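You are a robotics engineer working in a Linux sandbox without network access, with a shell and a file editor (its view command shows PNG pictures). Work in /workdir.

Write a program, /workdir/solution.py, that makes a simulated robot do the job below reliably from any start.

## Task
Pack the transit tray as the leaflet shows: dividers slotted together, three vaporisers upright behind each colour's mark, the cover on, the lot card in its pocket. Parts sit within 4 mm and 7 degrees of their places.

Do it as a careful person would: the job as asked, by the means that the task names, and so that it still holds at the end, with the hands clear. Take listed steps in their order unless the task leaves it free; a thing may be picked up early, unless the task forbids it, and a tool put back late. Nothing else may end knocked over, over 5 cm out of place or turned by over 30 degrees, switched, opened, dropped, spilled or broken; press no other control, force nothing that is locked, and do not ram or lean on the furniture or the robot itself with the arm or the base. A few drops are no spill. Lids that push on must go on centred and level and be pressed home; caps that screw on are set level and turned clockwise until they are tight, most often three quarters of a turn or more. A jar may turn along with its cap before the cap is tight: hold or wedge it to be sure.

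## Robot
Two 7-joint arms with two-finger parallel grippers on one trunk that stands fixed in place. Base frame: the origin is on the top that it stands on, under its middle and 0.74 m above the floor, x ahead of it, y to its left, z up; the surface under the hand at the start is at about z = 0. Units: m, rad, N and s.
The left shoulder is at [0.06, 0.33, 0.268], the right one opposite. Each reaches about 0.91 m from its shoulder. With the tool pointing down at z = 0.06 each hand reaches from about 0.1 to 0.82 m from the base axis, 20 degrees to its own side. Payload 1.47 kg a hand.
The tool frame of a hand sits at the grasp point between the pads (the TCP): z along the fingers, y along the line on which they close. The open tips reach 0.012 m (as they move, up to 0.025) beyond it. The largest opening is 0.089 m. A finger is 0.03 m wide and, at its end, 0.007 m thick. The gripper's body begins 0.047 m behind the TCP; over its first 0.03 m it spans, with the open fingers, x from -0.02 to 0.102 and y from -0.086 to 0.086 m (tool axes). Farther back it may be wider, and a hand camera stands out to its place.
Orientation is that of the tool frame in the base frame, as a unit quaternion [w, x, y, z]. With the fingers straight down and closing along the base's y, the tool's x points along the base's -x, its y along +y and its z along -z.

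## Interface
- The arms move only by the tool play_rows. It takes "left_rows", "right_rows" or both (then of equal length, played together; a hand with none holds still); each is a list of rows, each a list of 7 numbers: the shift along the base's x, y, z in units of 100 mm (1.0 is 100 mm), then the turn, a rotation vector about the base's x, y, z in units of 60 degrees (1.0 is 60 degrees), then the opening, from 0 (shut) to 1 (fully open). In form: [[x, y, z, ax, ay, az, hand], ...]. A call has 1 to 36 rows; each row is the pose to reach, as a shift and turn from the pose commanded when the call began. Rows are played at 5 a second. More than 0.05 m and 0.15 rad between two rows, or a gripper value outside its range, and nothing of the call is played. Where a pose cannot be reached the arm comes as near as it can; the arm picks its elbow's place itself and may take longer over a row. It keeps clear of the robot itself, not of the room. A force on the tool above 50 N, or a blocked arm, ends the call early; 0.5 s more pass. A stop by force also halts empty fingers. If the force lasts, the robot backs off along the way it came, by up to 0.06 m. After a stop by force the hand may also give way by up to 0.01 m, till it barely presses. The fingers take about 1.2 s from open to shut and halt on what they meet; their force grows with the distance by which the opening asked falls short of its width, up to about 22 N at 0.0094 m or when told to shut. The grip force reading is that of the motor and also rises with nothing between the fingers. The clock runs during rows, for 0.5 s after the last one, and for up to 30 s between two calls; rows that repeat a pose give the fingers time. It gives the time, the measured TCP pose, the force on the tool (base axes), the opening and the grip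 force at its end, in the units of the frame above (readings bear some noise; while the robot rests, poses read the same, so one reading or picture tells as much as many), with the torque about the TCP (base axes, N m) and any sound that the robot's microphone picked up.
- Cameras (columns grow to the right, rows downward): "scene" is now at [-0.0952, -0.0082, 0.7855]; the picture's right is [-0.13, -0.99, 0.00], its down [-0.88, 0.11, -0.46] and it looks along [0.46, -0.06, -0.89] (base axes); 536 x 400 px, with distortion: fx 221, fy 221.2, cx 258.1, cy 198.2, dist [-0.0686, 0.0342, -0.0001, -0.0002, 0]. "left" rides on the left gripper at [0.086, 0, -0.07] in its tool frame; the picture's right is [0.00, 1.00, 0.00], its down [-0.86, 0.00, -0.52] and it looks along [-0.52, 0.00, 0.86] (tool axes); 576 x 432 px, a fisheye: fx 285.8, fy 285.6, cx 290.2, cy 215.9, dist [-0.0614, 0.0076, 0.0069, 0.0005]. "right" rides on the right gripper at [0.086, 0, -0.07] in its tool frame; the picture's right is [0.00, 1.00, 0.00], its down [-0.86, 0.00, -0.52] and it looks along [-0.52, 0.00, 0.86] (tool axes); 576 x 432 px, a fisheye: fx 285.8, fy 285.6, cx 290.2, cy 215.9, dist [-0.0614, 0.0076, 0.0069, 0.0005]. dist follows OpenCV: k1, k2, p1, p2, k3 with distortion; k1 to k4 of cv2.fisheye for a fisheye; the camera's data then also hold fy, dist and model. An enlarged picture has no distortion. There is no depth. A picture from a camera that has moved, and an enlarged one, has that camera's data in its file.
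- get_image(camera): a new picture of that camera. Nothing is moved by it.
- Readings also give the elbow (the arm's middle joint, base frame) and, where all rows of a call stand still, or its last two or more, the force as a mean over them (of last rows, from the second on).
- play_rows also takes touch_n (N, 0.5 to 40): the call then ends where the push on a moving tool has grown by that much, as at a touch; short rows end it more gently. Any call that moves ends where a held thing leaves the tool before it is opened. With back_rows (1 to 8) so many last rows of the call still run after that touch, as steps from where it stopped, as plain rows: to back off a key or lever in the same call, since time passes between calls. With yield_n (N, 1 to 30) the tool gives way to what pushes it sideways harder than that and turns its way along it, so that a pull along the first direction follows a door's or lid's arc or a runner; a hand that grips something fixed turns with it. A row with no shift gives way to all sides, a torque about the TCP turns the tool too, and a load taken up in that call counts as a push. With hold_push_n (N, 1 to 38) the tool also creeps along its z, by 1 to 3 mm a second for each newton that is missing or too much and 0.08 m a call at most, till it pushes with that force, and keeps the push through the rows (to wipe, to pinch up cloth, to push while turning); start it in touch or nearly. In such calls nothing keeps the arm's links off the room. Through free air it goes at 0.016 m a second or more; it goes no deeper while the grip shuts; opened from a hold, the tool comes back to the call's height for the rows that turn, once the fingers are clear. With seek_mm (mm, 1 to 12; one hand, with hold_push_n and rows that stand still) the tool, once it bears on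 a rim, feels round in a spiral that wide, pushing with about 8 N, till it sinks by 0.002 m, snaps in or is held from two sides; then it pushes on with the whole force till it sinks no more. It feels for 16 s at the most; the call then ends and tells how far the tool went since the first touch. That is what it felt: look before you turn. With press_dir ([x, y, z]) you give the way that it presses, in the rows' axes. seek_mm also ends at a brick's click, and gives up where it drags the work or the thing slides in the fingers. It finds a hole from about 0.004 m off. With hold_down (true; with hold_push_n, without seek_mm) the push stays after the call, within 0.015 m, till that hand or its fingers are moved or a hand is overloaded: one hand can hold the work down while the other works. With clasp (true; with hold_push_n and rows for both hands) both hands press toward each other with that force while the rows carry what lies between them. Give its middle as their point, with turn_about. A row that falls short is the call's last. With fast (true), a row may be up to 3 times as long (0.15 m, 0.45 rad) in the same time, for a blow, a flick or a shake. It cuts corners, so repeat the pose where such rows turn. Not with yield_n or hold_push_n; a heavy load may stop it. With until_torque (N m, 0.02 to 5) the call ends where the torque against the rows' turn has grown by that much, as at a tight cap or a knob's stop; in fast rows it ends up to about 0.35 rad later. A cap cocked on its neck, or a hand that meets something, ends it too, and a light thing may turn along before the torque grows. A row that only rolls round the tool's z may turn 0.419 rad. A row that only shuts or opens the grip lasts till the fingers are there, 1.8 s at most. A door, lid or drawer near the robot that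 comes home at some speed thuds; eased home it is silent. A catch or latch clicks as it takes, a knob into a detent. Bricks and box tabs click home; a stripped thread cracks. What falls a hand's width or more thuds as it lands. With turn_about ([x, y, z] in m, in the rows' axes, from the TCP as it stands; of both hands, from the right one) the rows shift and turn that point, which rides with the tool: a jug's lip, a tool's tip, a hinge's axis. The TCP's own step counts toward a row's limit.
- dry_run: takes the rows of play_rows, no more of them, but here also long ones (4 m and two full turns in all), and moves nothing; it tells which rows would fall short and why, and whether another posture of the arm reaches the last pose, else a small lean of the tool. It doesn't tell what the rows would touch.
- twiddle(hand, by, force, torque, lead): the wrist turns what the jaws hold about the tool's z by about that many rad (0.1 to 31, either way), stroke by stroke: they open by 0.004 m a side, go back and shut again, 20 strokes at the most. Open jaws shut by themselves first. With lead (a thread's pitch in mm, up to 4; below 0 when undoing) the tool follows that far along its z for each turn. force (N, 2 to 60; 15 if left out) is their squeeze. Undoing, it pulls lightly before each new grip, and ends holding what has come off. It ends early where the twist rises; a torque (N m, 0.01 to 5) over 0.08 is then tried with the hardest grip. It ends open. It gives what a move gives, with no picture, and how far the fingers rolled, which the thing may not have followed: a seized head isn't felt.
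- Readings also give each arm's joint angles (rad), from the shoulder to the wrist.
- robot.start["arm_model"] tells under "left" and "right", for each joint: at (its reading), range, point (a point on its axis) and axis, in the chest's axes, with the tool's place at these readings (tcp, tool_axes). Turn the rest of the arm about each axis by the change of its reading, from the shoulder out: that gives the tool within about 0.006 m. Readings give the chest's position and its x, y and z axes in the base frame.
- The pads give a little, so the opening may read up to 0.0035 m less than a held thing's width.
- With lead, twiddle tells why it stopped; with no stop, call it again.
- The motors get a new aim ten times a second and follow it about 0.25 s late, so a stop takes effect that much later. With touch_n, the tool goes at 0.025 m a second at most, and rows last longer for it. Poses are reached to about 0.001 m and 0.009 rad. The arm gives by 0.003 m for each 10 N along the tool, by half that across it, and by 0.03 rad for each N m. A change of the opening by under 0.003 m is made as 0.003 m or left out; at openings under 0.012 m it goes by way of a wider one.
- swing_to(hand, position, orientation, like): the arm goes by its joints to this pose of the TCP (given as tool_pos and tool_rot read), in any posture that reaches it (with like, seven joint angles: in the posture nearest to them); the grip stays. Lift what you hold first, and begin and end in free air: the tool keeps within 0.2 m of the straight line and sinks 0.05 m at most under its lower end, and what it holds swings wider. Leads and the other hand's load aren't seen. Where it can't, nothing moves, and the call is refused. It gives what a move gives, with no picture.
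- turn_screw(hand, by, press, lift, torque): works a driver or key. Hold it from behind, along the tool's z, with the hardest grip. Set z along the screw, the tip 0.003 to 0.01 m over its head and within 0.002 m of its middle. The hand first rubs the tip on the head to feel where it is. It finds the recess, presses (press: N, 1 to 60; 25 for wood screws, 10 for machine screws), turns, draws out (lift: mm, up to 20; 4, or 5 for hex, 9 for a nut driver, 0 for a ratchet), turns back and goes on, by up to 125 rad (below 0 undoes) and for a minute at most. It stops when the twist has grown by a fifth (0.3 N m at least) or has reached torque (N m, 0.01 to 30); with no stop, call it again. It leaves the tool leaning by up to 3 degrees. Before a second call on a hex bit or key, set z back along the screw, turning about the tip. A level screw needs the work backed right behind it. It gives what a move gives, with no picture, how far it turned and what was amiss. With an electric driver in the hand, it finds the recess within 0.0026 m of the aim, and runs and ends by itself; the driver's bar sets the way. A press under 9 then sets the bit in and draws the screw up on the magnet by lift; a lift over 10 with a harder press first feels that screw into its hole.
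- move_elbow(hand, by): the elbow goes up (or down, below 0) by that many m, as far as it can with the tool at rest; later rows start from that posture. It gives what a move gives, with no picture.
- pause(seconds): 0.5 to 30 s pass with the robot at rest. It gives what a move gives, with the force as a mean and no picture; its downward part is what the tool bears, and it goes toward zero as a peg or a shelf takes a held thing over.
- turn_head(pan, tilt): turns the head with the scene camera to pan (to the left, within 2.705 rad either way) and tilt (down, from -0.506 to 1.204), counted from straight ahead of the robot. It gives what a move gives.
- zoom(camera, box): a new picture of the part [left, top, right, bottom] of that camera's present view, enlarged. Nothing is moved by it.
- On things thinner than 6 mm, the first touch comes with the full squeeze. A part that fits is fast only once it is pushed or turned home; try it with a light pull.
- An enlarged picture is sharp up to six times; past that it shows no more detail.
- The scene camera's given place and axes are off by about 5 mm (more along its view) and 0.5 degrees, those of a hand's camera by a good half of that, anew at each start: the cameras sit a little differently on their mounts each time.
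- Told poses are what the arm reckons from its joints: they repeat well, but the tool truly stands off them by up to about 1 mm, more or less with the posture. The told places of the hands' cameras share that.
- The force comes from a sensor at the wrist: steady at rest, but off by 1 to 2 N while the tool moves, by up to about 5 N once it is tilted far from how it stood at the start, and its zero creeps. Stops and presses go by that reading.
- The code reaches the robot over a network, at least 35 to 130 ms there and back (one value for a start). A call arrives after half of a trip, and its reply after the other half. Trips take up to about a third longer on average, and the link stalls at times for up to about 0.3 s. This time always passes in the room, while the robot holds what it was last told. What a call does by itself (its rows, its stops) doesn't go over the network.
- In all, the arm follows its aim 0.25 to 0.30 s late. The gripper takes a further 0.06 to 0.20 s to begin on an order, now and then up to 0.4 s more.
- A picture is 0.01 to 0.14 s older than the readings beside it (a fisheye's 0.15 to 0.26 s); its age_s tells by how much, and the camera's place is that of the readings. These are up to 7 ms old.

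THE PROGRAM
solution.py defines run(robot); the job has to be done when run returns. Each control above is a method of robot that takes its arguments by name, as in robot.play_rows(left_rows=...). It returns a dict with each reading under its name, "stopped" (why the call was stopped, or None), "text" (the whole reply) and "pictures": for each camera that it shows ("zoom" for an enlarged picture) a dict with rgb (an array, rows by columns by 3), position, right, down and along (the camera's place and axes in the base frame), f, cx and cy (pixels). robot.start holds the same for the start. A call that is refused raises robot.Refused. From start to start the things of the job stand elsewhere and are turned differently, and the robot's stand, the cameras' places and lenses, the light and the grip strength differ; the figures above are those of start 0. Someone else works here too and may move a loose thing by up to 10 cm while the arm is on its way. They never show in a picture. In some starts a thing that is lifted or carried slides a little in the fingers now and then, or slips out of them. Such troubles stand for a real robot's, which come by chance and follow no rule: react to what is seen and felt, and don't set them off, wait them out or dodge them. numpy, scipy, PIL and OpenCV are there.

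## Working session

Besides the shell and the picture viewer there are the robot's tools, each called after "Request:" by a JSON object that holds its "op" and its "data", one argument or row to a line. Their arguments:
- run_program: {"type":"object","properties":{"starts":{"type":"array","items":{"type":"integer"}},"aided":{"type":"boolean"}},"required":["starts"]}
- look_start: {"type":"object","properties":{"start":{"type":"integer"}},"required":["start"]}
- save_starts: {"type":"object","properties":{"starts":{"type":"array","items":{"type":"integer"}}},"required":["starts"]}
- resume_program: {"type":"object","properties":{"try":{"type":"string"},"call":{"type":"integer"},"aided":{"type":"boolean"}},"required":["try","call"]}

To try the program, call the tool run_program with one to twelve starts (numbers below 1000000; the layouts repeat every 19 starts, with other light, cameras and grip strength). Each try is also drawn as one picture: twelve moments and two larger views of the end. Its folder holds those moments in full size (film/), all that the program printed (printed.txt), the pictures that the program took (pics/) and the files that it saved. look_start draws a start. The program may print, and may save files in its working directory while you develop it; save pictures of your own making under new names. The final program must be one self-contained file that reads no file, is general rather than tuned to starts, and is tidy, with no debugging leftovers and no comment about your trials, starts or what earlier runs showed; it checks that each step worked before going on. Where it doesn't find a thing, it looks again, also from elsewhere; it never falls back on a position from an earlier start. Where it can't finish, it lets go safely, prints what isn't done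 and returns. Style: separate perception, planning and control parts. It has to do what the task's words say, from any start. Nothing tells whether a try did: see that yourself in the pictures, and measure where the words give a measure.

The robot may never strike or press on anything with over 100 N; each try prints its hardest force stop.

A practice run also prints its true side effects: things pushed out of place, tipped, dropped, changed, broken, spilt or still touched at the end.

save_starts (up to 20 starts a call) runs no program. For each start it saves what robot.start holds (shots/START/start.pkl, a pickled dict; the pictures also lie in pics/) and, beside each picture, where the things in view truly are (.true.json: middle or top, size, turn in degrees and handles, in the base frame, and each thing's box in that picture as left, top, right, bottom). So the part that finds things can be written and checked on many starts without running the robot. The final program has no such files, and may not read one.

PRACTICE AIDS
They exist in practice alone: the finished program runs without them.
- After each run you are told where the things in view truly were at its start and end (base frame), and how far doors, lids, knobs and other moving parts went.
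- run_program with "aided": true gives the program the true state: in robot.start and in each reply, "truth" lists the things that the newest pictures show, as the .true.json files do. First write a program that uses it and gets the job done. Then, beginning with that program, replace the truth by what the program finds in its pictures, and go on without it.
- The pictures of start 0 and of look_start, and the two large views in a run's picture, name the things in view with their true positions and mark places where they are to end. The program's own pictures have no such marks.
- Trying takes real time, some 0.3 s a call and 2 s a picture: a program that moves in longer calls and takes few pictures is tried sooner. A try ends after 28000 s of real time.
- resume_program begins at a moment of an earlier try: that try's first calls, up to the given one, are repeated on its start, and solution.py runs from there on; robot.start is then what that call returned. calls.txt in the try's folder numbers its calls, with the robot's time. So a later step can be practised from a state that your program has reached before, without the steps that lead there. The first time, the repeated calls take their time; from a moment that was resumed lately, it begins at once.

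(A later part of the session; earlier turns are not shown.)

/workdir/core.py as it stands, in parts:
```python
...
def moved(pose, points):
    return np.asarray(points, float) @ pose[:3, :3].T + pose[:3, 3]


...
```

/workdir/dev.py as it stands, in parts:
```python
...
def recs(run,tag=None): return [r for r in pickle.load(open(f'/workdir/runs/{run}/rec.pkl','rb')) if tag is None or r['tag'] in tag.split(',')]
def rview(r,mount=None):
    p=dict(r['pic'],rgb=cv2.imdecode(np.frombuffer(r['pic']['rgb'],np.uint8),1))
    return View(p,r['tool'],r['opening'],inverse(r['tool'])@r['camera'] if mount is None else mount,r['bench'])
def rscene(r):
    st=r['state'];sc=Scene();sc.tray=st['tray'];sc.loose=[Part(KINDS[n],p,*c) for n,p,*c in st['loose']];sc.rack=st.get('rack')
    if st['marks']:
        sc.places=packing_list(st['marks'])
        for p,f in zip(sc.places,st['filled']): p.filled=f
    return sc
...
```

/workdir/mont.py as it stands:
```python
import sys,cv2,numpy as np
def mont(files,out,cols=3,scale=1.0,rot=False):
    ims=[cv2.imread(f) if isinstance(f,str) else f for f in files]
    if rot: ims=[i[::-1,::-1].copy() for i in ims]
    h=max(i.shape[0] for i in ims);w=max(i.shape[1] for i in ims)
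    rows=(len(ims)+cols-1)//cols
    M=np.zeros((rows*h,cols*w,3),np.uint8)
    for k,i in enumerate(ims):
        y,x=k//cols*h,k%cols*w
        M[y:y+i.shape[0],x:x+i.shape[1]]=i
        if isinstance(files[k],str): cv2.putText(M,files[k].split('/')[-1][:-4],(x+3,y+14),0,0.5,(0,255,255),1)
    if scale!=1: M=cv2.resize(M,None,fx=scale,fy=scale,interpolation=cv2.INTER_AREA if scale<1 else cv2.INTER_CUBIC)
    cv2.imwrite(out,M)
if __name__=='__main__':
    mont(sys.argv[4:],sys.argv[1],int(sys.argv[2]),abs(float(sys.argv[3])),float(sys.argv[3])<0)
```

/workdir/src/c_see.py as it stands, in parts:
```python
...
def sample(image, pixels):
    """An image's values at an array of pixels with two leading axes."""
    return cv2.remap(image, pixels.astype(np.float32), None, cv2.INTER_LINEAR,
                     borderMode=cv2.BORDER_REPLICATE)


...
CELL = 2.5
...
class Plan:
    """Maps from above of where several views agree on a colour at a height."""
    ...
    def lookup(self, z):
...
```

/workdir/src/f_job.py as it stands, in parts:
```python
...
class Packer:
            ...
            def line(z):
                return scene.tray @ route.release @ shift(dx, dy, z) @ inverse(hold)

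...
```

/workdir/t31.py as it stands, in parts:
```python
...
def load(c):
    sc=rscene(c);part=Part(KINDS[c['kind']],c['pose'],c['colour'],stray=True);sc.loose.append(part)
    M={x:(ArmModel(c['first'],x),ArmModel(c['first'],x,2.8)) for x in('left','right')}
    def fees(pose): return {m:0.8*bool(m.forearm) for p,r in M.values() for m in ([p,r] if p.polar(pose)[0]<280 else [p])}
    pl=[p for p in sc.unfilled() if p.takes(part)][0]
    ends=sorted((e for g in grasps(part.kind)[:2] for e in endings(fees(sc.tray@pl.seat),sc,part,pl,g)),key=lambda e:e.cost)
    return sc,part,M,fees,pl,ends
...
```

```bash
cd /workdir; cat src/z_dev.py; cat h8.py; cat ed.py; cat dev.py; cat resume.py
```

```text
# ---------------- development recorder (not part of the final program)
import pickle as _pk, time as _tm, traceback as _tb, base64 as _b64
np.set_printoptions(precision=1, suppress=True, linewidth=200)
_LOG = open("log.txt", "w")
_REC = []
_ST = {"calls": 0, "t": 0.0, "pic": 0}
def _p(*a): print(f"[{_ST['calls']:4d} {_ST['t']:6.1f}]", *a, file=_LOG, flush=True)
def _xyt(p): return np.r_[p[:2, 3], np.degrees(heading(p))]
def _tw(p): return np.r_[p[:3, 3], np.degrees(rotation_between(np.eye(4), p))]
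def _over(view, items, text):
    im = np.clip(view.rgb[:, :, ::-1] * 1.15, 0, 255).astype(np.uint8)
    for shape, pose, clutter in items:
        pts, px, nr, scale = visible_edges(view, shape, inverse(view.camera) @ pose, view.hand + list(clutter))
        if not len(px): continue
        off, _ = nearest_edges(view, px, nr, max(1.8, 0.6 * np.median(scale)))
        for (u, v), o, s in zip(px, off, scale):
            cv2.circle(im, (int(u * 16), int(v * 16)), 14, (0, 255, 0) if abs(o) < max(0.7, 0.35 * s) else (0, 0, 255), -1, cv2.LINE_AA, 4)
    cv2.putText(im, f"{_ST['calls']} {text}", (3, 14), 0, 0.5, (0, 255, 255), 1)
    cv2.imwrite(f"o{_ST['calls']:04d}_{text.split()[0]}{len(_REC)}.jpg", im)
def _rec(tag, view, **kw):
    _REC.append(dict(tag=tag, call=_ST["calls"], pic=view.meta, tool=view.tool, camera=view.camera, opening=view.opening, bench=view.bench, truth=_ST.get("truth"), **kw))
_oldinit = View.__init__
def _vinit(self, picture, tool, opening, mount, bench):
    _oldinit(self, picture, tool, opening, mount, bench)
    self.meta = dict(picture, rgb=cv2.imencode(".png", picture["rgb"])[1].tobytes()); self.opening = opening
View.__init__ = _vinit
def _state(P):
    return dict(tray=P.scene.tray, rack=P.scene.rack, busy=P.busy, loose=[(p.kind.name, p.pose, p.colour, p.slot, p.stray) for p in P.scene.loose],
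                marks=[p.colour for p in P.scene.places if p.colour][::3], filled=[p.filled for p in P.scene.places],
                arms={s: dict(mount=a.mount, calibrated=a.calibrated, aim=a.aim, opening=a.opening, bench=a.bench) for s, a in P.arms.items()})
def _note(self, what, *a):
    if what == "calibrate":
        arm, mount, views, fit = a
        _p(what, arm.side, len(views), "mount", _tw(inverse(CAMERA_MOUNT) @ mount), "tray", _xyt(fit.pose), "q %.2f" % fit.quality)
        for v in views:
            v.camera = v.tool @ mount; _rec("cal", v, state=_state(self)); _over(v, [(TRAY, fit.pose, self.scene.blocks(margin=2))], "cal")
    elif what == "examine":
        view, part, fit = a
        _p(what, part.colour, part.kind.name, _xyt(fit.pose), "moved", _xyt(fit.pose) - _xyt(part.pose), "q %.2f" % fit.quality)
        _rec(what, view, kind=part.kind.name, colour=part.colour, guess=part.pose, fit=tuple(fit), state=_state(self))
        _over(view, [(part.kind.shape, fit.pose, self.scene.blocks(but=part))], "examine %.2f" % fit.quality)
    elif what == "sight":
        view, kind, hold, part, tray, clutter, shape = a
        _p(what, "hold", _tw(inverse(hold) @ part.pose), "q %.2f" % part.quality, "tray", _xyt(inverse(self.scene.tray) @ tray.pose), "q %.2f" % tray.quality)
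        _rec(what, view, kind=kind.name, hold=hold, part=tuple(part), tray=tuple(tray), state=_state(self))
        _over(view, [(kind.shape, view.tool @ part.pose, []), (shape, tray.pose, clutter)], "sight %.2f %.2f" % (part.quality, tray.quality))
    elif what in ("toe", "slid", "heel", "lowered"):
        st, arm, goal, hold = a; R = (goal[:3, :3]).T
        _p(" ", what, "STOP" if st else "", "at", _tw(inverse(goal) @ arm.pose @ hold), "F", R @ arm.reading("force"), "T", R @ arm.reading("wrist_torque") * 100, "w %.1f" % arm.width)
    elif what == "confirm":
        view, place, fit, clutter = a
        _p(what, _xyt(inverse(self.scene.tray @ place.seat) @ fit.pose), "q %.2f" % fit.quality)
        _rec(what, view, place=self.scene.places.index(place), fit=tuple(fit), state=_state(self))
        _over(view, [(place.kind.shape, fit.pose, clutter)], "confirm %.2f" % fit.quality)
    elif what == "survey":
        _p(what, len(a[0]), "tray", _xyt(self.scene.tray), " ".join("%s(%.0f,%.0f)" % ((p.colour or p.kind.name)[0], *p.pose[:2, 3]) for p in self.scene.loose))
        for v in a[0]: _rec(what, v, state=_state(self))
    elif what == "seek":
        views, kind, colour, guess, fit, setting = a; mid = middle_of(kind, fit.pose)
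        near = [t for t in _ST.get("truth") or [] if kind.name in t["name"] and np.linalg.norm(np.array(t.get("centre", t.get("top"))) * 1e3 - mid) < 30]
        _p(what, colour, kind.name, len(views), "mid", mid, "z", np.round(fit.pose[:3, 2], 2).tolist(), "from guess %.0f mm %.0f deg" % (np.linalg.norm(mid - middle_of(kind, guess)), np.degrees(np.linalg.norm(rotation_between(guess, fit.pose)))), "q %.2f" % fit.quality,
           *[("TRUE", (np.array(t.get("centre", t.get("top"))) * 1e3 - mid).round(1).tolist(), "tilt", t.get("tilt", 0), "vs %.0f" % np.degrees(np.arccos(np.clip(fit.pose[2, 2], -1, 1)))) for t in near[:1]])
        for k, v in enumerate(views):
            _rec(what, v, kind=kind.name, colour=colour, guess=guess, fit=tuple(fit), setting=[[tuple(b) for b in s] for s in setting], extra=[tuple(b) for b in v.hand[9:]], state=_state(self))
            _over(v, [(kind.shape, fit.pose, setting.known)], "seek %.2f" % fit.quality)
    elif what == "lift":
        l, tool = a; _p(what, l.model.side, l.model.forearm, "cost %.1f w %.1f gape %.1f" % (l.cost, l.grasp.width, l.gape), "at", _xyt(tool), "z %.0f tilt %.0f" % (tool[2, 3], np.degrees(np.arccos(min(1, -tool[2, 2])))), "tips", moved(l.grasp.pose, (0, 0, FINGERTIP)), "dir", l.grasp.pose[:3, 2])
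    elif what == "exchange":
        e, held = a; _p(what, "cost %.1f w %.1f" % (e.cost, e.grasp.width), "tips", moved(e.grasp.pose, (0, 0, FINGERTIP)), "dir", e.grasp.pose[:3, 2], "giver", (e.pose @ held.pose)[:3, 3], (e.pose @ held.pose)[:3, 2], "taker", (e.pose @ e.grasp.pose)[:3, 2])
    elif what == "start":
        _p("=====", a[0]); _REC.append(dict(tag="state", call=_ST["calls"], state=_state(self)))
    elif what in ("refused", "route"):
        r = a[0]; _p(what, r.model.side, r.model.forearm, "cost %.1f" % r.cost, "w", r.grasp.width, "grasp", _xyt(r.part.pose @ r.grasp.pose), "tilt %.0f" % np.degrees(np.arccos(min(1, -r.grasp.pose[2, 2]))), _ST.get("dry", "")[:200] if what == "refused" else "")
    elif a and isinstance(a[0], View):
        _rec(what, a[0], state=_state(self)); _over(a[0], a[1], what); _p(what, *a[2:])
    else:
        _p(what, *[("%.1f" % x if isinstance(x, float) else x) for x in a])
Packer.note = _note
class _Spy:
    def __init__(s, r): s._r = r; s.start = r.start; s.Refused = r.Refused
    def __getattr__(s, n):
        f = getattr(s._r, n)
        def g(**k):
            try: o = f(**k)
            except s._r.Refused as e:
                _ST["dry"] = str(e); _p("REFUSED", n, str(e)[:200]); raise
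            _ST["calls"] += 1; _ST["t"] = o.get("time_s", _ST["t"])
            if n == "dry_run":
                _ST["dry"] = o["text"]
                if "every row is in reach" not in o["text"]: _p("DRY", list(k), " ".join(o["text"].split())[:330])
            if n == "play_rows" and "short" in o["text"] and not o.get("stopped"): _p("SHORT", [l for l in o["text"].split("\n") if "short" in l][0][:200])
            if n in ("zoom", "get_image") and "truth" in o: _ST["truth"] = o["truth"].get("things") if isinstance(o["truth"], dict) else o["truth"]
            if o.get("stopped") and "as much as was asked" not in str(o["stopped"]): _p("STOP", n, o["stopped"])
            if n != "dry_run" and ("sound" in o["text"].lower() or "heard" in o["text"].lower()): _p("SOUND", [l for l in o["text"].split("\n") if "sound" in l.lower() or "heard" in l.lower()])
            return o
        return g
def _resume(robot):
    st, first, call = _pk.loads(_b64.b64decode(RESUME))
    _ST["calls"] = call
    _REC.append(dict(tag="first", start={**first, "pictures": {k: dict(v) for k, v in first["pictures"].items()}}))
    for side in ("left", "right"): first["pictures"][side]["rgb"] = np.zeros((432, 576, 3), np.uint8)
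    robot.start = {**first, **{k: v for k, v in robot.start.items() if k != "pictures"}, "arm_model": first["arm_model"]}
    P = Packer(robot); K = {k.name: k for k in (LONG, SHORT, CARD, VAPORISER, COVER)}
    P.scene.tray, P.busy = np.array(st["tray"]), st["busy"]
    P.scene.loose = [Part(K[n], np.array(p), *c) for n, p, *c in st["loose"]]; P.scene.rack = None if st.get("rack") is None else np.array(st["rack"]); P.scene.places = packing_list(st["marks"])
    for p, f in zip(P.scene.places, st["filled"]): p.filled = f
    for side, d in st["arms"].items():
        for k, v in d.items(): setattr(P.arms[side], k, np.array(v) if isinstance(v, list) else v)
        if P.arms[side].reading("joint angles")[4] > 1.8: P.arms[side].model = P.arms[side].rolled_over
    RESUME_HOOK(P)
def _snap(P, name, point, half=45):
    """zoomed head camera picture round a point"""
    robot = P.arms["left"].robot
    if "scene" not in _ST: _ST["scene"] = robot.get_image(camera="scene")["pictures"]["scene"]
    p = _ST["scene"]; d = np.array(point) / 1e3 - p["position"]
    u, v = p["cx"] + p["f"] * (d @ p["right"]) / (d @ p["along"]), p["cy"] + p["f"] * (d @ p["down"]) / (d @ p["along"])
    im = robot.zoom(camera="scene", box=[int(u - half), int(v - half * .75), int(u + half), int(v + half * .75)])["pictures"]["zoom"]["rgb"]
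    cv2.imwrite(f"x{_ST['calls']:04d}_{name}.jpg", im[:, :, ::-1])
def RESUME_HOOK(P): P.fill()
RESUME = ""
_run = run
def run(robot):
    t0 = _tm.time()
    if not RESUME: _REC.append(dict(tag="first", start={**robot.start, "pictures": {k: dict(v, rgb=None) for k, v in robot.start["pictures"].items()}}))
    try:
        if RESUME: _resume(_Spy(robot))
        else: _run(_Spy(robot))
    except Exception:
        _p(_tb.format_exc()); print(_tb.format_exc().strip().split("\n")[-1])
    _p("end; real %.0f s" % (_tm.time() - t0))
    _pk.dump(_REC, open("rec.pkl", "wb"))

# practice only: lets go of chosen parts in mid-air, to have fallen parts to work on
SEED = 2; PLAN = {}
def _plan(self):
    if not PLAN:
        rng = np.random.default_rng([SEED, int(abs(self.scene.tray[0, 3]) // 7), int(abs(self.scene.tray[1, 3]) // 15)])
        PLAN["drop"] = {int(rng.integers(0, 5)), int(rng.integers(5, 17)), int(rng.choice([17, 18, 18]))}
        PLAN["deny"] = {int(rng.choice([0, 1, 3, 4, 9, 14, 16, 17, 17, 18]))} - PLAN["drop"]; PLAN["n"] = 0; PLAN["rng"] = rng
        _p("PLAN", PLAN["drop"], PLAN["deny"])
    return PLAN
_pick = Packer.pick
def _dropping(self, place):
    route = _pick(self, place); k = len(self.scene.packed()); P = _plan(self)
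    if k not in P["drop"]: return route
    P["drop"].discard(k); arm = self.load.arm; rng = P["rng"]
    path = arm.model.path(arm.aim, lifted(self.scene.tray @ route.release, route.grasp))
    n = int(len(path) * rng.uniform(0.0, 0.9))
    arm.follow(path[:max(n, 1)])
    arm.move(shift(*rng.normal(size=2) * 5, 0) @ arm.aim @ turn(*rng.normal(size=3) * 0.05), True)
    arm.opening = route.grasp.width + 25
    arm.follow([arm.aim] * 2); arm.follow([shift(z=20) @ arm.aim])
    _p("DROPPED", place, "at", (arm.aim @ inverse(route.grasp.pose))[:3, 3]); self.load = None
    raise Setback("practice drop")
Packer.pick = _dropping
_seen = Packer.seen_in_place
def _denying(self, arm, place):
    ok = _seen(self, arm, place); k = len(self.scene.packed()); P = _plan(self)
    if k in P["deny"]:
        P["n"] += 1
        if place.kind is not CARD or P["n"] >= 3: P["deny"].discard(k)
        _p("DROP verdict denied"); return False
    return ok
Packer.seen_in_place = _denying
def sub(p,a,b):
    s=open(p).read(); assert s.count(a)==1,(p,a,s.count(a)); open(p,'w').write(s.replace(a,b))
def between(p,a,b,new):
    s=open(p).read(); i=s.index(a); j=s.index(b,i) if b else len(s); open(p,'w').write(s[:i]+new+s[j:])
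A,B,C,D,E,F,Z=['/workdir/src/'+n for in_ in [0] for n in 'a_head.py b_shapes.py c_see.py d_plan.py e_arm.py f_job.py z_dev.py'.split()]
import glob,pickle,sys,time,types,json,os
import numpy as np,cv2,mont
src=''.join(open(f).read() for f in sorted(glob.glob('/workdir/src/[a-y]_*.py')))
open('/workdir/core.py','w').write(src)
from core import *
np.set_printoptions(precision=2,suppress=True,linewidth=200)
def tool_of(pic,pos):
    C=np.eye(4);C[:3,:3]=Rotation.from_matrix(np.c_[pic['right'],pic['down'],pic['along']]).as_matrix()
    T=C@inverse(CAMERA_MOUNT);T[:3,3]=np.array(pos)*1e3;return T
def survey_views(s):
    return [View(p,tool_of(p,st[c+'_tool_pos']),st[c+'_grip_width']*1e3,CAMERA_MOUNT,bench_colour(p['rgb'])) for c,p,st in pickle.load(open(f'/workdir/runs/006_start{s}/log.pkl','rb'))]
def xyt(p): return np.r_[p[:2,3],np.degrees(heading(p))]
def overlay(view,items,sc=1.0,gain=1.2,text=''):
    im=cv2.resize(np.clip(view.rgb[:,:,::-1]*float(gain),0,255).astype(np.uint8),None,fx=sc,fy=sc,interpolation=cv2.INTER_CUBIC)
    for shape,pose,clutter in items:
        pts,px,nr,scale=visible_edges(view,shape,inverse(view.camera)@pose,view.hand+list(clutter))
        if not len(px): continue
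        off,_=nearest_edges(view,px,nr,max(1.8,0.6*np.median(scale)))
        for (u,v),o,s in zip((px+0.5)*sc-0.5,off,scale):
            cv2.circle(im,(int(u*16),int(v*16)),16,(0,255,0) if abs(o)<max(0.7,0.35*s) else (0,0,255),-1,cv2.LINE_AA,4)
    cv2.putText(im,text,(3,14),0,0.5,(0,255,255),1)
    return im

KINDS={k.name:k for k in(LONG,SHORT,CARD,VAPORISER,COVER)}
def recs(run,tag=None): return [r for r in pickle.load(open(f'/workdir/runs/{run}/rec.pkl','rb')) if tag is None or r['tag'] in tag.split(',')]
def rview(r,mount=None):
    p=dict(r['pic'],rgb=cv2.imdecode(np.frombuffer(r['pic']['rgb'],np.uint8),1))
    return View(p,r['tool'],r['opening'],inverse(r['tool'])@r['camera'] if mount is None else mount,r['bench'])
def rscene(r):
    st=r['state'];sc=Scene();sc.tray=st['tray'];sc.loose=[Part(KINDS[n],p,*c) for n,p,*c in st['loose']];sc.rack=st.get('rack')
    if st['marks']:
        sc.places=packing_list(st['marks'])
        for p,f in zip(sc.places,st['filled']): p.filled=f
    return sc
def tw(p): return np.r_[p[:3,3],np.degrees(rotation_between(np.eye(4),p))]
"""usage: resume.py RUN (pK | CALL) [hook.py] -> builds solution.py to resume at place K or at a call"""
import sys,pickle,base64,subprocess,numpy as np,os
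run,k=sys.argv[1],sys.argv[2];R=pickle.load(open(f'runs/{run}/rec.pkl','rb'))
first=[r for r in R if r['tag']=='first'][0]['start']
if k[0]=='p': r=[r for r in R if r['tag']=='state' and sum(r['state']['filled'])==int(k[1:])][0];call=r['call']
else:
    call=int(k);r=[r for r in R if 'state' in r and r['call']<=call][-1]
    for d in r['state']['arms'].values(): d.pop('aim')
def plain(x):
    if isinstance(x,dict): return {a:plain(b) for a,b in x.items()}
    if isinstance(x,(list,tuple)): return [plain(a) for a in x]
    return x.tolist() if isinstance(x,(np.ndarray,np.generic)) else x
subprocess.run('./build.sh');s=open('solution.py').read()
s=s.replace('RESUME = ""','RESUME = "%s"'%base64.b64encode(pickle.dumps((plain(r['state']),plain(first),call))).decode())
if len(sys.argv)>3: s+='\n'+open(sys.argv[3]).read()
open('solution.py','w').write(s);print('resume at call',call)
```

```bash
cd /workdir; cat summ.py rl.sh t21.py h6.py; ls runs | tr '\n' ' '; echo; grep -n "" runs/027_start6/log.txt | awk -F'[][]' '$2+0>=430' | grep -v "route\|sight\|lowered\|examine\|gripped\|confirm" | cut -c1-220 | head -90
```

```text
import sys,glob,re
for d in sorted(glob.glob(f'/workdir/runs/{sys.argv[1]}_start*'),key=lambda d:int(d.split('start')[1])):
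    try: L=open(d+'/log.txt').read().split('\n')
    except OSError: print(d,'no log');continue
    n=sum('=====' in l for l in L);s=int(d.split('start')[1])
    print(f'== {s} (L{s%19}) places {n}',[l for l in L if l][-1][:60])
    cur=''
    for l in L:
        if '=====' in l: cur=l.split('===== ')[1]
        if re.search('SETBACK|Error|SOUND|SHORT|STOP',l) and not re.search(r'lowered|STOP play_rows stopped in row \d+ \(\w+ hand\): the held',l): print('    ',cur[:14],re.sub(r'\s+',' ',l)[:130])
#!/bin/bash
# rescue log lines of a run
grep -E "DROP|seek|stray|lift |exchange|SETBACK|STOP [a-z]|DRY|REFUSED|SHORT|Error|gripped|sight|pressed" runs/$1/log.txt | awk '/seek|stray|lift |exchange|DROP|SETBACK/{n=4} n>0{print; n--; next} /STOP|Error|SHORT/{print}' | cut -c1-${2:-210}
from dev import *
run=sys.argv[1];call=int(sys.argv[2])
R=[r for r in recs(run,'survey') if r['call']==call]
print(len(R),sorted(set(r['call'] for r in recs(run,'survey'))))
fs=[]
for i,r in enumerate(R):
    v=rview(r);cv2.imwrite(f'v/s{i}.png',v.rgb[:,:,::-1]);fs.append(f'v/s{i}.png');print(i,xyt(v.tool))
os.system('python3 mont.py v/m.jpg 4 0.8 '+' '.join(fs))
MORE = 2
def RESUME_HOOK(P):
    n = len(P.scene.packed()); surveyed = False
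    while len(P.scene.packed()) < n + MORE and P.scene.unfilled():
        if not P.persist(P.scene.due()[0], P.transfer, surveyed): print("not done:", P.scene.due()[0]); return
        surveyed = True
    print("packed", len(P.scene.packed()))
002_start1 003_start0 004_start0 005_start0 006_start0 006_start1 006_start13 006_start14 006_start15 006_start16 006_start17 006_start3 006_start4 006_start5 006_start6 006_start9 007_start15 008_start0 008_start15 009_start0 009_start15 009_start4 010_start19 010_start20 010_start21 010_start22 010_start23 010_start25 010_start26 010_start28 010_start30 010_start32 010_start33 010_start36 011_start19 012_start19 013_start25 013_start32 014_start13 014_start14 015_start38 015_start39 015_start41 015_start42 015_start44 015_start47 015_start49 015_start51 015_start52 015_start53 015_start54 015_start55 016_start60 016_start61 016_start62 016_start63 016_start64 016_start65 016_start67 016_start69 016_start70 016_start72 016_start74 016_start75 017_start38 018_start38 019_start38 020_start38 021_start0 021_start14 021_start3 021_start9 022_start0 023_start0 024_start0 025_start14 026_start14 027_start1 027_start13 027_start15 027_start21 027_start4 027_start5 027_start6 027_start9 
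94:[ 434  759.5] ===== pink vaporiser
101:[ 455  794.0] ===== pink vaporiser
105:[ 467  811.2] STOP play_rows stopped in row 6 (right hand): the held thing left the tool; the commanded pose is now the measured one
106:[ 467  811.2] SETBACK the right arm was held up: stopped in row 6 (right hand): the held thing left the tool; the commanded pose is now the measured one
107:[ 495  844.2] survey 8 tray [ 260.5 -257.5  -92.1] l(475,-272) c(282,-488) p(490,31) o(420,-15) o(221,-30) o(167,-156) w(425,-80) w(216,-119) w(436,-170) t(271,-94) t(313,27) t(194,75)
108:[ 495  844.2] ===== pink vaporiser
115:[ 516  896.6] ===== orange vaporiser
122:[ 537  933.9] ===== orange vaporiser
129:[ 558  971.2] ===== orange vaporiser
136:[ 579 1007.4] ===== white vaporiser
140:[ 595 1031.9] DROPPED white vaporiser at [ 291.6 -241.7  155. ]
141:[ 595 1031.9] SETBACK practice drop
142:[ 623 1063.5] survey 8 tray [ 260.4 -258.6  -92.2] l(475,-272) c(282,-488) w(437,-170) w(216,-119) t(313,26) t(270,-95) t(194,75)
143:[ 624 1084.1] seek white vaporiser 0 mid [ 120.  -309.4   64.6] z [0.01, 0.15, -0.99] from guess 0 mm 0 deg q 0.00
144:[ 649 1116.8] seek white vaporiser 4 mid [563.3 -44.   62.9] z [-0.54, -0.06, -0.84] from guess 10 mm 147 deg q 0.22
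145:[ 655 1133.7] STOP play_rows stopped in row 5 (left hand): the force on the tool passed its limit at 50 N (the readings are from after the stop); the commanded pose is now the measured one
146:[ 655 1133.7] SETBACK the left arm was held up: stopped in row 5 (left hand): the force on the tool passed its limit at 50 N (the readings are from after the stop); the commanded pose is now the measured one
147:[ 683 1165.4] survey 8 tray [ 260.4 -258.6  -92.2] l(475,-272) c(282,-488) w(437,-170) w(215,-119) t(313,27) t(270,-94) t(195,76)
148:[ 685 1192.4] seek white vaporiser 0 mid [ 121.7 -303.3   93.1] z [-0.06, -0.12, 0.99] from guess 0 mm 0 deg q 0.00
149:[ 709 1222.2] seek white vaporiser 4 mid [587.6 -63.6  24.4] z [-0.82, 0.37, -0.43] from guess 56 mm 87 deg q 0.13
150:[ 735 1261.0] seek white vaporiser 4 mid [526.8 250.4  44.9] z [0.1, 0.64, -0.76] from guess 91 mm 128 deg q 0.22
151:[ 756 1292.1] seek white vaporiser 4 mid [ 630.7 -680.   102.3] z [0.2, -0.0, -0.98] from guess 102 mm 95 deg q 0.03
152:[ 756 1292.1] ===== white vaporiser
159:[ 776 1332.0] ===== white vaporiser
166:[ 797 1368.5] ===== white vaporiser
173:[ 818 1407.9] ===== white vaporiser
180:[ 839 1447.3] ===== white vaporiser
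187:[ 860 1486.0] ===== white vaporiser
188:[ 860 1486.0] SETBACK it can't be found
189:[ 888 1520.0] survey 8 tray [ 260.9 -257.5  -92.1] l(475,-272) c(282,-488)
190:[ 913 1569.1] seek white vaporiser 4 mid [ 168.  -330.6   10.8] z [-0.53, 0.85, 0.01] from guess 10 mm 13 deg q 0.66 ('TRUE', [-0.0, -1.4, 1.2], 'tilt', 90, 'vs 89')
191:[ 913 1569.1] ===== white vaporiser
192:[ 913 1569.1] stray white vaporiser 0 inf inf
193:[ 913 1569.1] SETBACK no arm can get at it where it lies
194:[ 941 1611.4] survey 8 tray [ 260.9 -257.5  -92.1] l(475,-272) c(282,-488)
195:[ 966 1664.5] seek white vaporiser 4 mid [ 167.9 -330.4   10.7] z [-0.53, 0.85, 0.02] from guess 11 mm 6 deg q 0.68 ('TRUE', [0.1, -1.6, 1.3], 'tilt', 90, 'vs 89')
196:[ 966 1664.5] ===== white vaporiser
197:[ 966 1664.5] stray white vaporiser 0 inf inf
198:[ 966 1664.5] SETBACK no arm can get at it where it lies
199:[ 994 1706.3] survey 8 tray [ 260.9 -257.5  -92.1] l(475,-272) c(282,-488)
200:[1019 1755.6] seek white vaporiser 4 mid [ 168.1 -330.7   11.2] z [-0.53, 0.85, -0.0] from guess 11 mm 16 deg q 0.58 ('TRUE', [-0.1, -1.3, 0.8], 'tilt', 90, 'vs 90')
201:[1019 1755.6] ===== white vaporiser
202:[1019 1755.6] stray white vaporiser 0 inf inf
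203:[1019 1755.6] SETBACK no arm can get at it where it lies
204:[1047 1795.9] survey 8 tray [ 260.9 -257.5  -92.1] l(475,-272) c(282,-488)
205:[1072 1844.7] seek white vaporiser 4 mid [ 167.9 -330.4   10.7] z [-0.53, 0.85, 0.01] from guess 11 mm 15 deg q 0.66 ('TRUE', [0.1, -1.6, 1.3], 'tilt', 90, 'vs 89')
206:[1072 1844.7] ===== white vaporiser
207:[1072 1844.7] stray white vaporiser 0 inf inf
208:[1072 1844.7] SETBACK no arm can get at it where it lies
209:[1100 1884.3] survey 8 tray [ 260.9 -257.5  -92.1] l(475,-272) c(282,-488)
210:[1125 1932.7] seek white vaporiser 4 mid [ 167.9 -330.3   10.4] z [-0.53, 0.85, 0.02] from guess 11 mm 17 deg q 0.68 ('TRUE', [0.1, -1.7, 1.6], 'tilt', 90, 'vs 89')
211:[1125 1932.7] ===== white vaporiser
212:[1125 1932.7] stray white vaporiser 0 inf inf
213:[1125 1932.7] SETBACK no arm can get at it where it lies
214:[1153 1972.5] survey 8 tray [ 260.9 -257.5  -92.1] l(475,-272) c(282,-488)
215:[1178 2023.8] seek white vaporiser 4 mid [ 168.2 -330.7   10.9] z [-0.53, 0.85, -0.0] from guess 9 mm 10 deg q 0.62 ('TRUE', [-0.2, -1.3, 1.1], 'tilt', 90, 'vs 90')
216:[1178 2023.8] ===== white vaporiser
217:[1178 2023.8] stray white vaporiser 0 inf inf
218:[1178 2023.8] SETBACK no arm can get at it where it lies
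219:[1206 2061.2] survey 8 tray [ 260.9 -257.5  -92.1] l(475,-272) c(282,-488)
220:[1231 2110.7] seek white vaporiser 4 mid [ 168.  -330.6   11.1] z [-0.53, 0.85, 0.01] from guess 10 mm 17 deg q 0.63 ('TRUE', [0.0, -1.4, 0.9], 'tilt', 90, 'vs 90')
221:[1231 2110.7] ===== white vaporiser
222:[1231 2110.7] stray white vaporiser 0 inf inf
223:[1231 2110.7] SETBACK no arm can get at it where it lies
224:[1232 2119.0] end; real 3915 s
```

```bash
cd /workdir; sed -n '645,658p' runs/027_start6/calls.txt | cut -c1-420; ls runs/027_start6 | grep -v '^o0' ; python3 t21.py 027_start6 623
```

```text
645 1114.5 s swing_to
646 1114.5 s dry_run
647 1115.7 s play_rows
648 1116.8 s pause
649 1116.8 s zoom
650 1122.3 s play_rows
651 1126.8 s swing_to
652 1127.8 s play_rows
653 1130.8 s swing_to
654 1130.9 s dry_run
655 1133.7 s play_rows
656 1136.0 s play_rows
657 1137.0 s play_rows
658 1139.5 s swing_to
calls.txt
film
film.png
log.txt
o1019_seek201.jpg
o1019_seek202.jpg
o1019_seek203.jpg
o1019_seek204.jpg
o1072_seek214.jpg
o1072_seek215.jpg
o1072_seek216.jpg
o1072_seek217.jpg
o1125_seek227.jpg
o1125_seek228.jpg
o1125_seek229.jpg
o1125_seek230.jpg
o1178_seek240.jpg
o1178_seek241.jpg
o1178_seek242.jpg
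o1178_seek243.jpg
o1231_seek253.jpg
o1231_seek254.jpg
o1231_seek255.jpg
o1231_seek256.jpg
pics
printed.txt
rec.pkl
solution.py
8 [29, 119, 155, 379, 495, 623, 683, 888, 941, 994, 1047, 1100, 1153, 1206]
0 [ 399.9  -419.8     0.02]
1 [ 270.1  -419.8     0.03]
2 [ 250.2  -160.1    -0.06]
3 [ 400.   -159.7    -0.08]
4 [400.3   59.9   -0.06]
5 [250.4   59.9   -0.05]
6 [270.   280.1   -0.05]
7 [400.2  280.3   -0.07]
```

View /workdir/v/m.jpg

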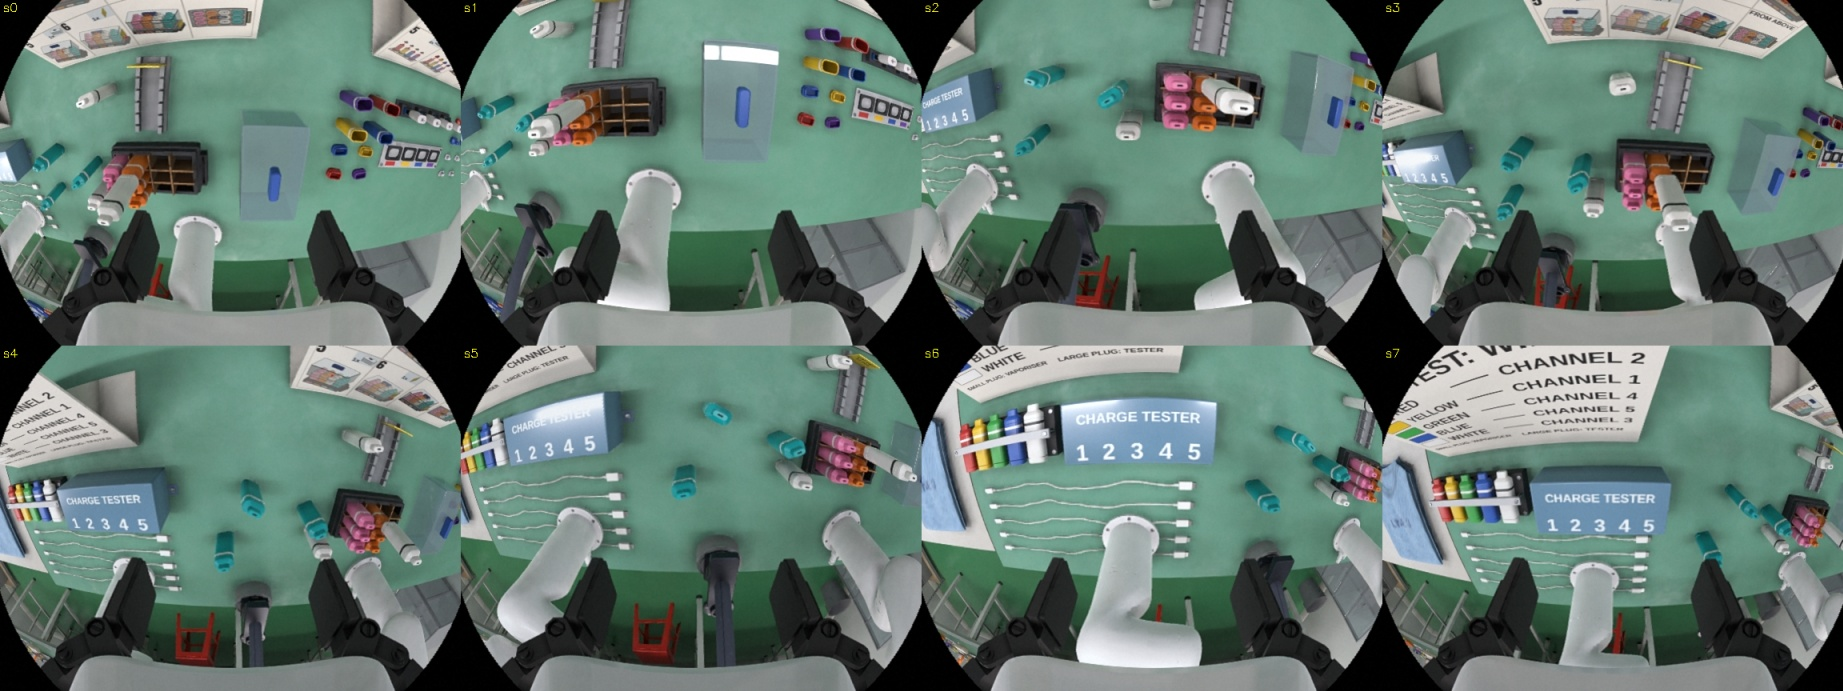

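```bash
cd /workdir; ls shots/0/pics; python3 - <<'E'
import json,glob,collections
names=collections.Counter()
for s in range(19):
    seen={}
    for f in glob.glob(f'shots/{s}/pics/*.true.json'):
        d=json.load(open(f)); T=d['things'] if isinstance(d,dict) else d
        for t in T: seen[t['name']]=t
    for n in seen: names[n]+=1
    if s==0:
        for n,t in seen.items():
            if 'vap' not in n: print({k:v for k,v in t.items() if k!='box'})
print(names)
E
```

```text
000_left.json
000_left.png
000_left.true.json
000_right.json
000_right.png
000_right.true.json
000_scene.json
000_scene.png
000_scene.true.json
{'name': 'transit tray', 'centre': [0.286, -0.068, 0.019], 'size': [0.207, 0.108, 0.038], 'yaw': -86.0, 'tilt': 0, 'foot_top_z': [0.0, 0.038]}
{'name': 'long divider', 'centre': [0.403, -0.057, 0.027], 'size': [0.176, 0.003, 0.046], 'yaw': -91.0, 'tilt': 0, 'foot_top_z': [0.004, 0.05]}
{'name': 'short divider', 'centre': [0.475, -0.057, 0.027], 'size': [0.091, 0.003, 0.046], 'yaw': -91.0, 'tilt': 0, 'foot_top_z': [0.004, 0.05]}
{'name': 'lot card', 'centre': [0.499, -0.058, 0.03], 'size': [0.06, 0.002, 0.052], 'yaw': -91.0, 'tilt': 0, 'foot_top_z': [0.004, 0.056]}
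Counter({'transit tray': 19, 'long divider': 19, 'short divider': 19, 'lot card': 19, 'pink vaporiser': 19, 'orange vaporiser': 19, 'white vaporiser': 19})
```

```bash
cd /workdir; grep -B12 -A3 "held up: None" runs/027_start13/log.txt | cut -c1-260; grep -B6 -A2 "does not sit in" runs/027_start*/log.txt | cut -c1-260
```

```text
[ 145  233.5] survey 8 tray [ 237.7 -243.2  -86.9] s(419,-268) s(443,-264) s(466,-259) l(490,-255) c(208,-480) p(358,-25) p(511,20) p(255,28) o(459,-26) o(147,-48) o(228,-107) w(354,-143) w(430,-141) w(313,-20) t(279,-104) t(391,47) t(314,42)
[ 170  288.6] seek  long divider 4 mid [ 371.1 -272.6   27.3] z [0.0, 0.0, 1.0] from guess 3 mm 1 deg q 0.90 ('TRUE', [-0.1, -0.4, -0.3], 'tilt', 0, 'vs 0')
[ 170  288.6] ===== long divider
[ 170  288.6] stray long divider 88 0.9 inf
[ 175  300.1] lift right 0.0 cost 0.9 w 2.6 gape 2.6 at [ 371.1 -272.6  -79. ] z 49 tilt 0 tips [ 0. -0. 20.] dir [ 0. -0. -1.]
[ 179  309.9] gripped 2.4 24.6 [0.  0.1 0.1]
[ 182  315.7] REFUSED swing_to it found no way there; nothing moved
[ 190  322.2] sight hold [-0.1  0.   0.  -0.  -0.  -0. ] q 0.86 tray [ 0.6  0.4 -0.1] q 0.80
[ 194  328.8] sight hold [-0.  0.  0. -0. -0. -0.] q 0.76 tray [-0.1 -0.1  0.1] q 0.83
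[ 196  331.3] SHORT right hand out of reach, approached as far as the arm can: row 2 (row 2: the arm would meet the robot's body; short by 0.002 m and 0.052 rad)
[ 197  332.1] SHORT right hand out of reach, approached as far as the arm can: row 1 (row 1: the arm would meet the robot's body; short by 0.003 m and 0.052 rad)
[ 197  332.1]   toe  at [-0.3 -0.2 46.1 -0.1  0.9 -0.2] F [-0.1  0.3  0.1] T [-5.  -0.7  1. ] w 2.4
[ 198  333.2] SETBACK the right arm was held up: None
[ 234  389.4] survey 8 tray [ 238.  -243.8  -86.9] s(419,-268) s(443,-264) s(466,-259) l(490,-255) c(208,-480) p(358,-25) p(512,20) p(255,29) o(459,-27) o(145,-48) o(228,-107) w(355,-142) w(431,-140) w(312,-18) t(279,-104) t(314,42) t(391,47)
[ 259  442.6] seek  long divider 4 mid [ 252.3 -243.6   21.9] z [0.01, 0.0, 1.0] from guess 29 mm 0 deg q 0.00 ('TRUE', [-0.3, -0.4, 5.1], 'tilt', 0, 'vs 0')
[ 284  476.6] seek  long divider 4 mid [ 371.1 -272.    27.1] z [0.0, -0.0, 1.0] from guess 2 mm 2 deg q 0.89 ('TRUE', [-0.1, 0.0, -0.1], 'tilt', 0, 'vs 0')
runs/027_start13/log.txt-[ 720 1311.7] lift right 0.0 cost 6.3 w 38.0 gape 38.0 at [ 376.7 -127.3   39.4] z 29 tilt 0 tips [ 0.   7.8 14. ] dir [0. 1. 0.]
runs/027_start13/log.txt-[ 724 1321.2] gripped 37.7 28.0 [-0.2  0.3  1.1]
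runs/027_start13/log.txt-[ 727 1327.1] exchange cost 2.9 w 24.0 tips [ 2.1  0.  60.5] dir [1. 0. 0.] giver [286.7 -14.  329.6] [-0.   0.7 -0.7] taker [-0.  -0.7 -0.7]
runs/027_start13/log.txt-[ 743 1345.2] seek white vaporiser 3 mid [300.2  -3.7 315.9] z [-1.0, 0.01, 0.08] from guess 26 mm 179 deg q 0.71 ('TRUE', [25.8, 1.7, -0.9], 'tilt', 94, 'vs 86')
runs/027_start13/log.txt-[ 745 1353.3] exchange cost 2.9 w 38.0 tips [ 0.   3.  21.3] dir [0.  0.4 0.9] giver [309.7 -32.3 314.2] [ 0.   0.6 -0.8] taker [ 0.  -0.6 -0.8]
runs/027_start13/log.txt-[ 761 1372.2] seek white vaporiser 3 mid [308.8  14.6 324.7] z [-0.02, 0.83, 0.56] from guess 30 mm 180 deg q 0.42 ('TRUE', [-1.8, -3.6, -2.7], 'tilt', 57, 'vs 56')
runs/027_start13/log.txt:[ 762 1375.5] SETBACK it does not sit in the fingers as it should
runs/027_start13/log.txt-[ 797 1427.8] survey 8 tray [ 241.9 -242.1  -87.2] l(490,-255) c(208,-480) w(313,-19) t(280,-104) t(314,42) t(391,47)
runs/027_start13/log.txt-[ 822 1482.6] seek orange vaporiser 4 mid [ 326.8 -207.    11.8] z [-0.16, -0.99, -0.0] from guess 1 mm 18 deg q 0.71 ('TRUE', [0.2, -0.0, 0.2], 'tilt', 90, 'vs 90')
```

```bash
cd /workdir; cat > t36.py <<'E'
from dev import *
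runs={}
for d in sorted(glob.glob('runs/01[056]_start*')):
    s=int(d.split('start')[1]);runs.setdefault(s%19,d[5:])
print(sorted(runs))
ims=[]
for L,run in sorted(runs.items()):
    R=recs(run,'survey');R=[r for r in R if r['call']==R[0]['call']]
    views=[rview(r) for r in R];plan=Plan(views,(400,-50),(400,750))
    looks=plan.lookup(0.0)
    im=sum(sample(np.float32(v.rgb),p)*w[...,None] for v,p,w in looks)/(sum(w for _,_,w in looks)[...,None]+1e-4)
    im=np.uint8(np.clip(im*1.1,0,255))[::-1,::-1,::-1].copy()
    for x in (400,500,600):
        k=int((800-x)/CELL);im[k,::6]=(0,0,255)
    sc=rscene(recs(run,'examine')[0]);rack=sc.rack
    if rack is None:
        p=[p for p in sc.loose if p.slot==0][0];rack=p.pose
    a,b=moved(rack,[(-165,150,0),(165,150,0)])
    px=lambda p:(int((700-p[1])/CELL),int((800-p[0])/CELL))
    cv2.line(im,px(a),px(b),(255,0,0),1)
    cv2.putText(im,str(L),(3,16),0,0.6,(0,255,255),2);ims.append(im[:200])
while len(ims)%3: ims.append(ims[0]*0)
cv2.imwrite('v/m.jpg',np.vstack([np.hstack(ims[i:i+3]) for i in range(0,len(ims),3)]))
E
python3 t36.py
```

```text
[0, 1, 2, 3, 4, 5, 6, 7, 8, 9, 10, 11, 12, 13, 14, 15, 16, 17, 18]Traceback (most recent call last):
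  File "/workdir/t36.py", line 17, in <module>
    p=[p for p in sc.loose if p.slot==0][0];rack=p.pose
      ~~~~~~~~~~~~~~~~~~~~~~~~~~~~~~~~~~^^^
IndexError: list index out of range
```

View /workdir/v/m.jpg

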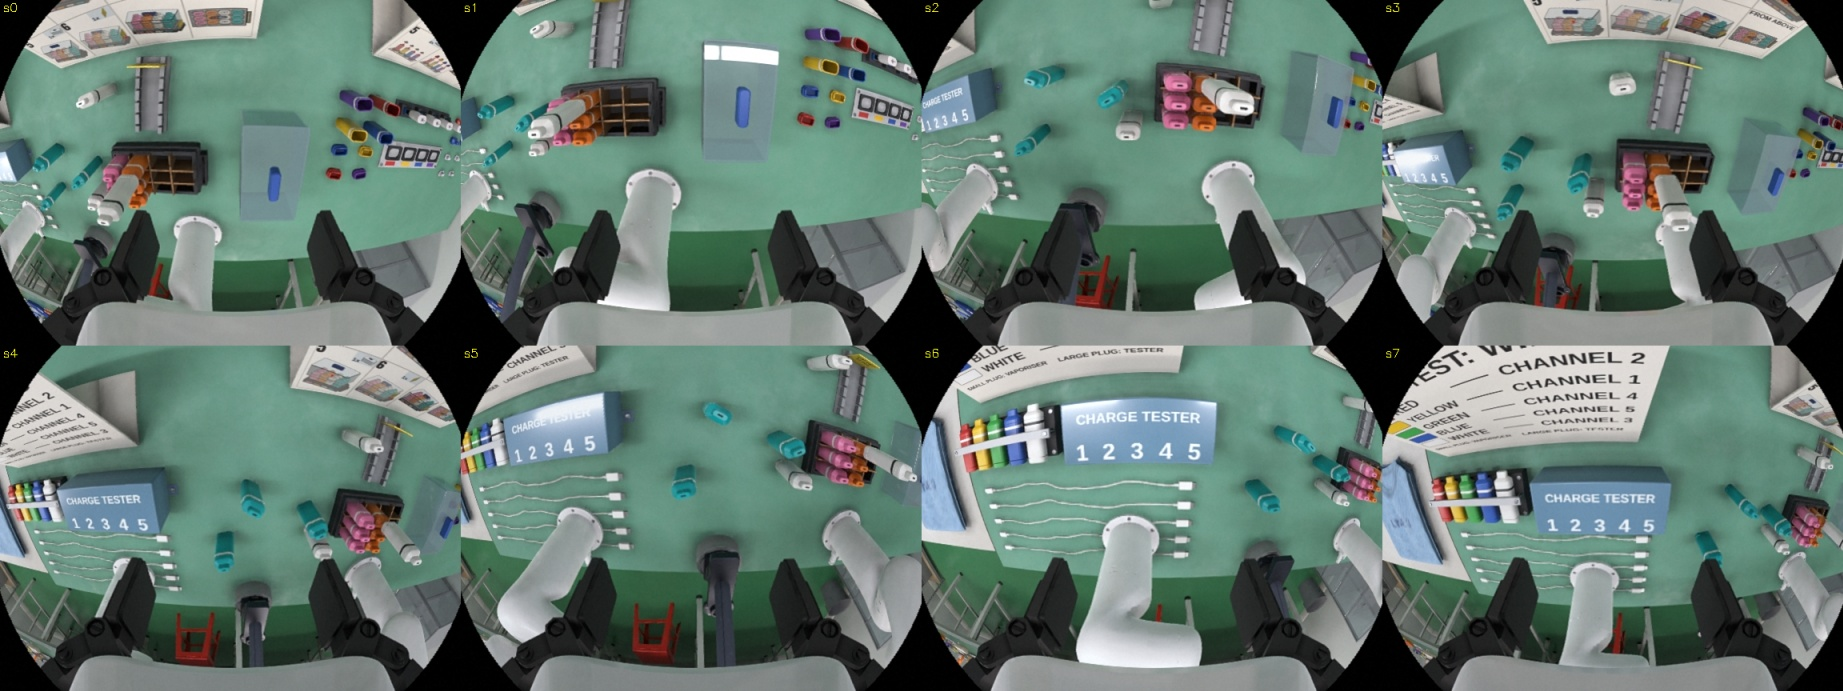

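```bash
cd /workdir; sed -i 's/p=\[p for p in sc.loose if p.slot==0\]\[0\];rack=p.pose/rack=[p for p in sc.loose if p.kind is LONG][0].pose/' t36.py; python3 t36.py
```

```text
[0, 1, 2, 3, 4, 5, 6, 7, 8, 9, 10, 11, 12, 13, 14, 15, 16, 17, 18]Traceback (most recent call last):
  File "/workdir/t36.py", line 8, in <module>
    R=recs(run,'survey');R=[r for r in R if r['call']==R[0]['call']]
  File "/workdir/dev.py", line 25, in recs
    def recs(run,tag=None): return [r for r in pickle.load(open(f'/workdir/runs/{run}/rec.pkl','rb')) if tag is None or r['tag'] in tag.split(',')]
                                                           ~~~~^^^^^^^^^^^^^^^^^^^^^^^^^^^^^^^^^^^^^
FileNotFoundError: [Errno 2] No such file or directory: '/workdir/runs/010_start30/rec.pkl'
```

```bash
cd /workdir; sed -i "s#glob.glob('runs/01\[056\]_start\*')#[os.path.dirname(f) for f in glob.glob('runs/01[056]_start*/rec.pkl')]#" t36.py; python3 t36.py
```

```text
[0, 1, 2, 3, 4, 5, 6, 7, 8, 9, 10, 11, 12, 13, 14, 15, 16, 17, 18]Traceback (most recent call last):
  File "/workdir/t36.py", line 15, in <module>
    sc=rscene(recs(run,'examine')[0]);rack=sc.rack
              ~~~~~~~~~~~~~~~~~~~^^^
IndexError: list index out of range
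```

```bash
cd /workdir; sed -i "s#sc=rscene(recs(run,'examine')\[0\])#sc=rscene(R[0])#" t36.py; python3 t36.py
```

```text
[0, 1, 2, 3, 4, 5, 6, 7, 8, 9, 10, 11, 12, 13, 14, 15, 16, 17, 18]
```

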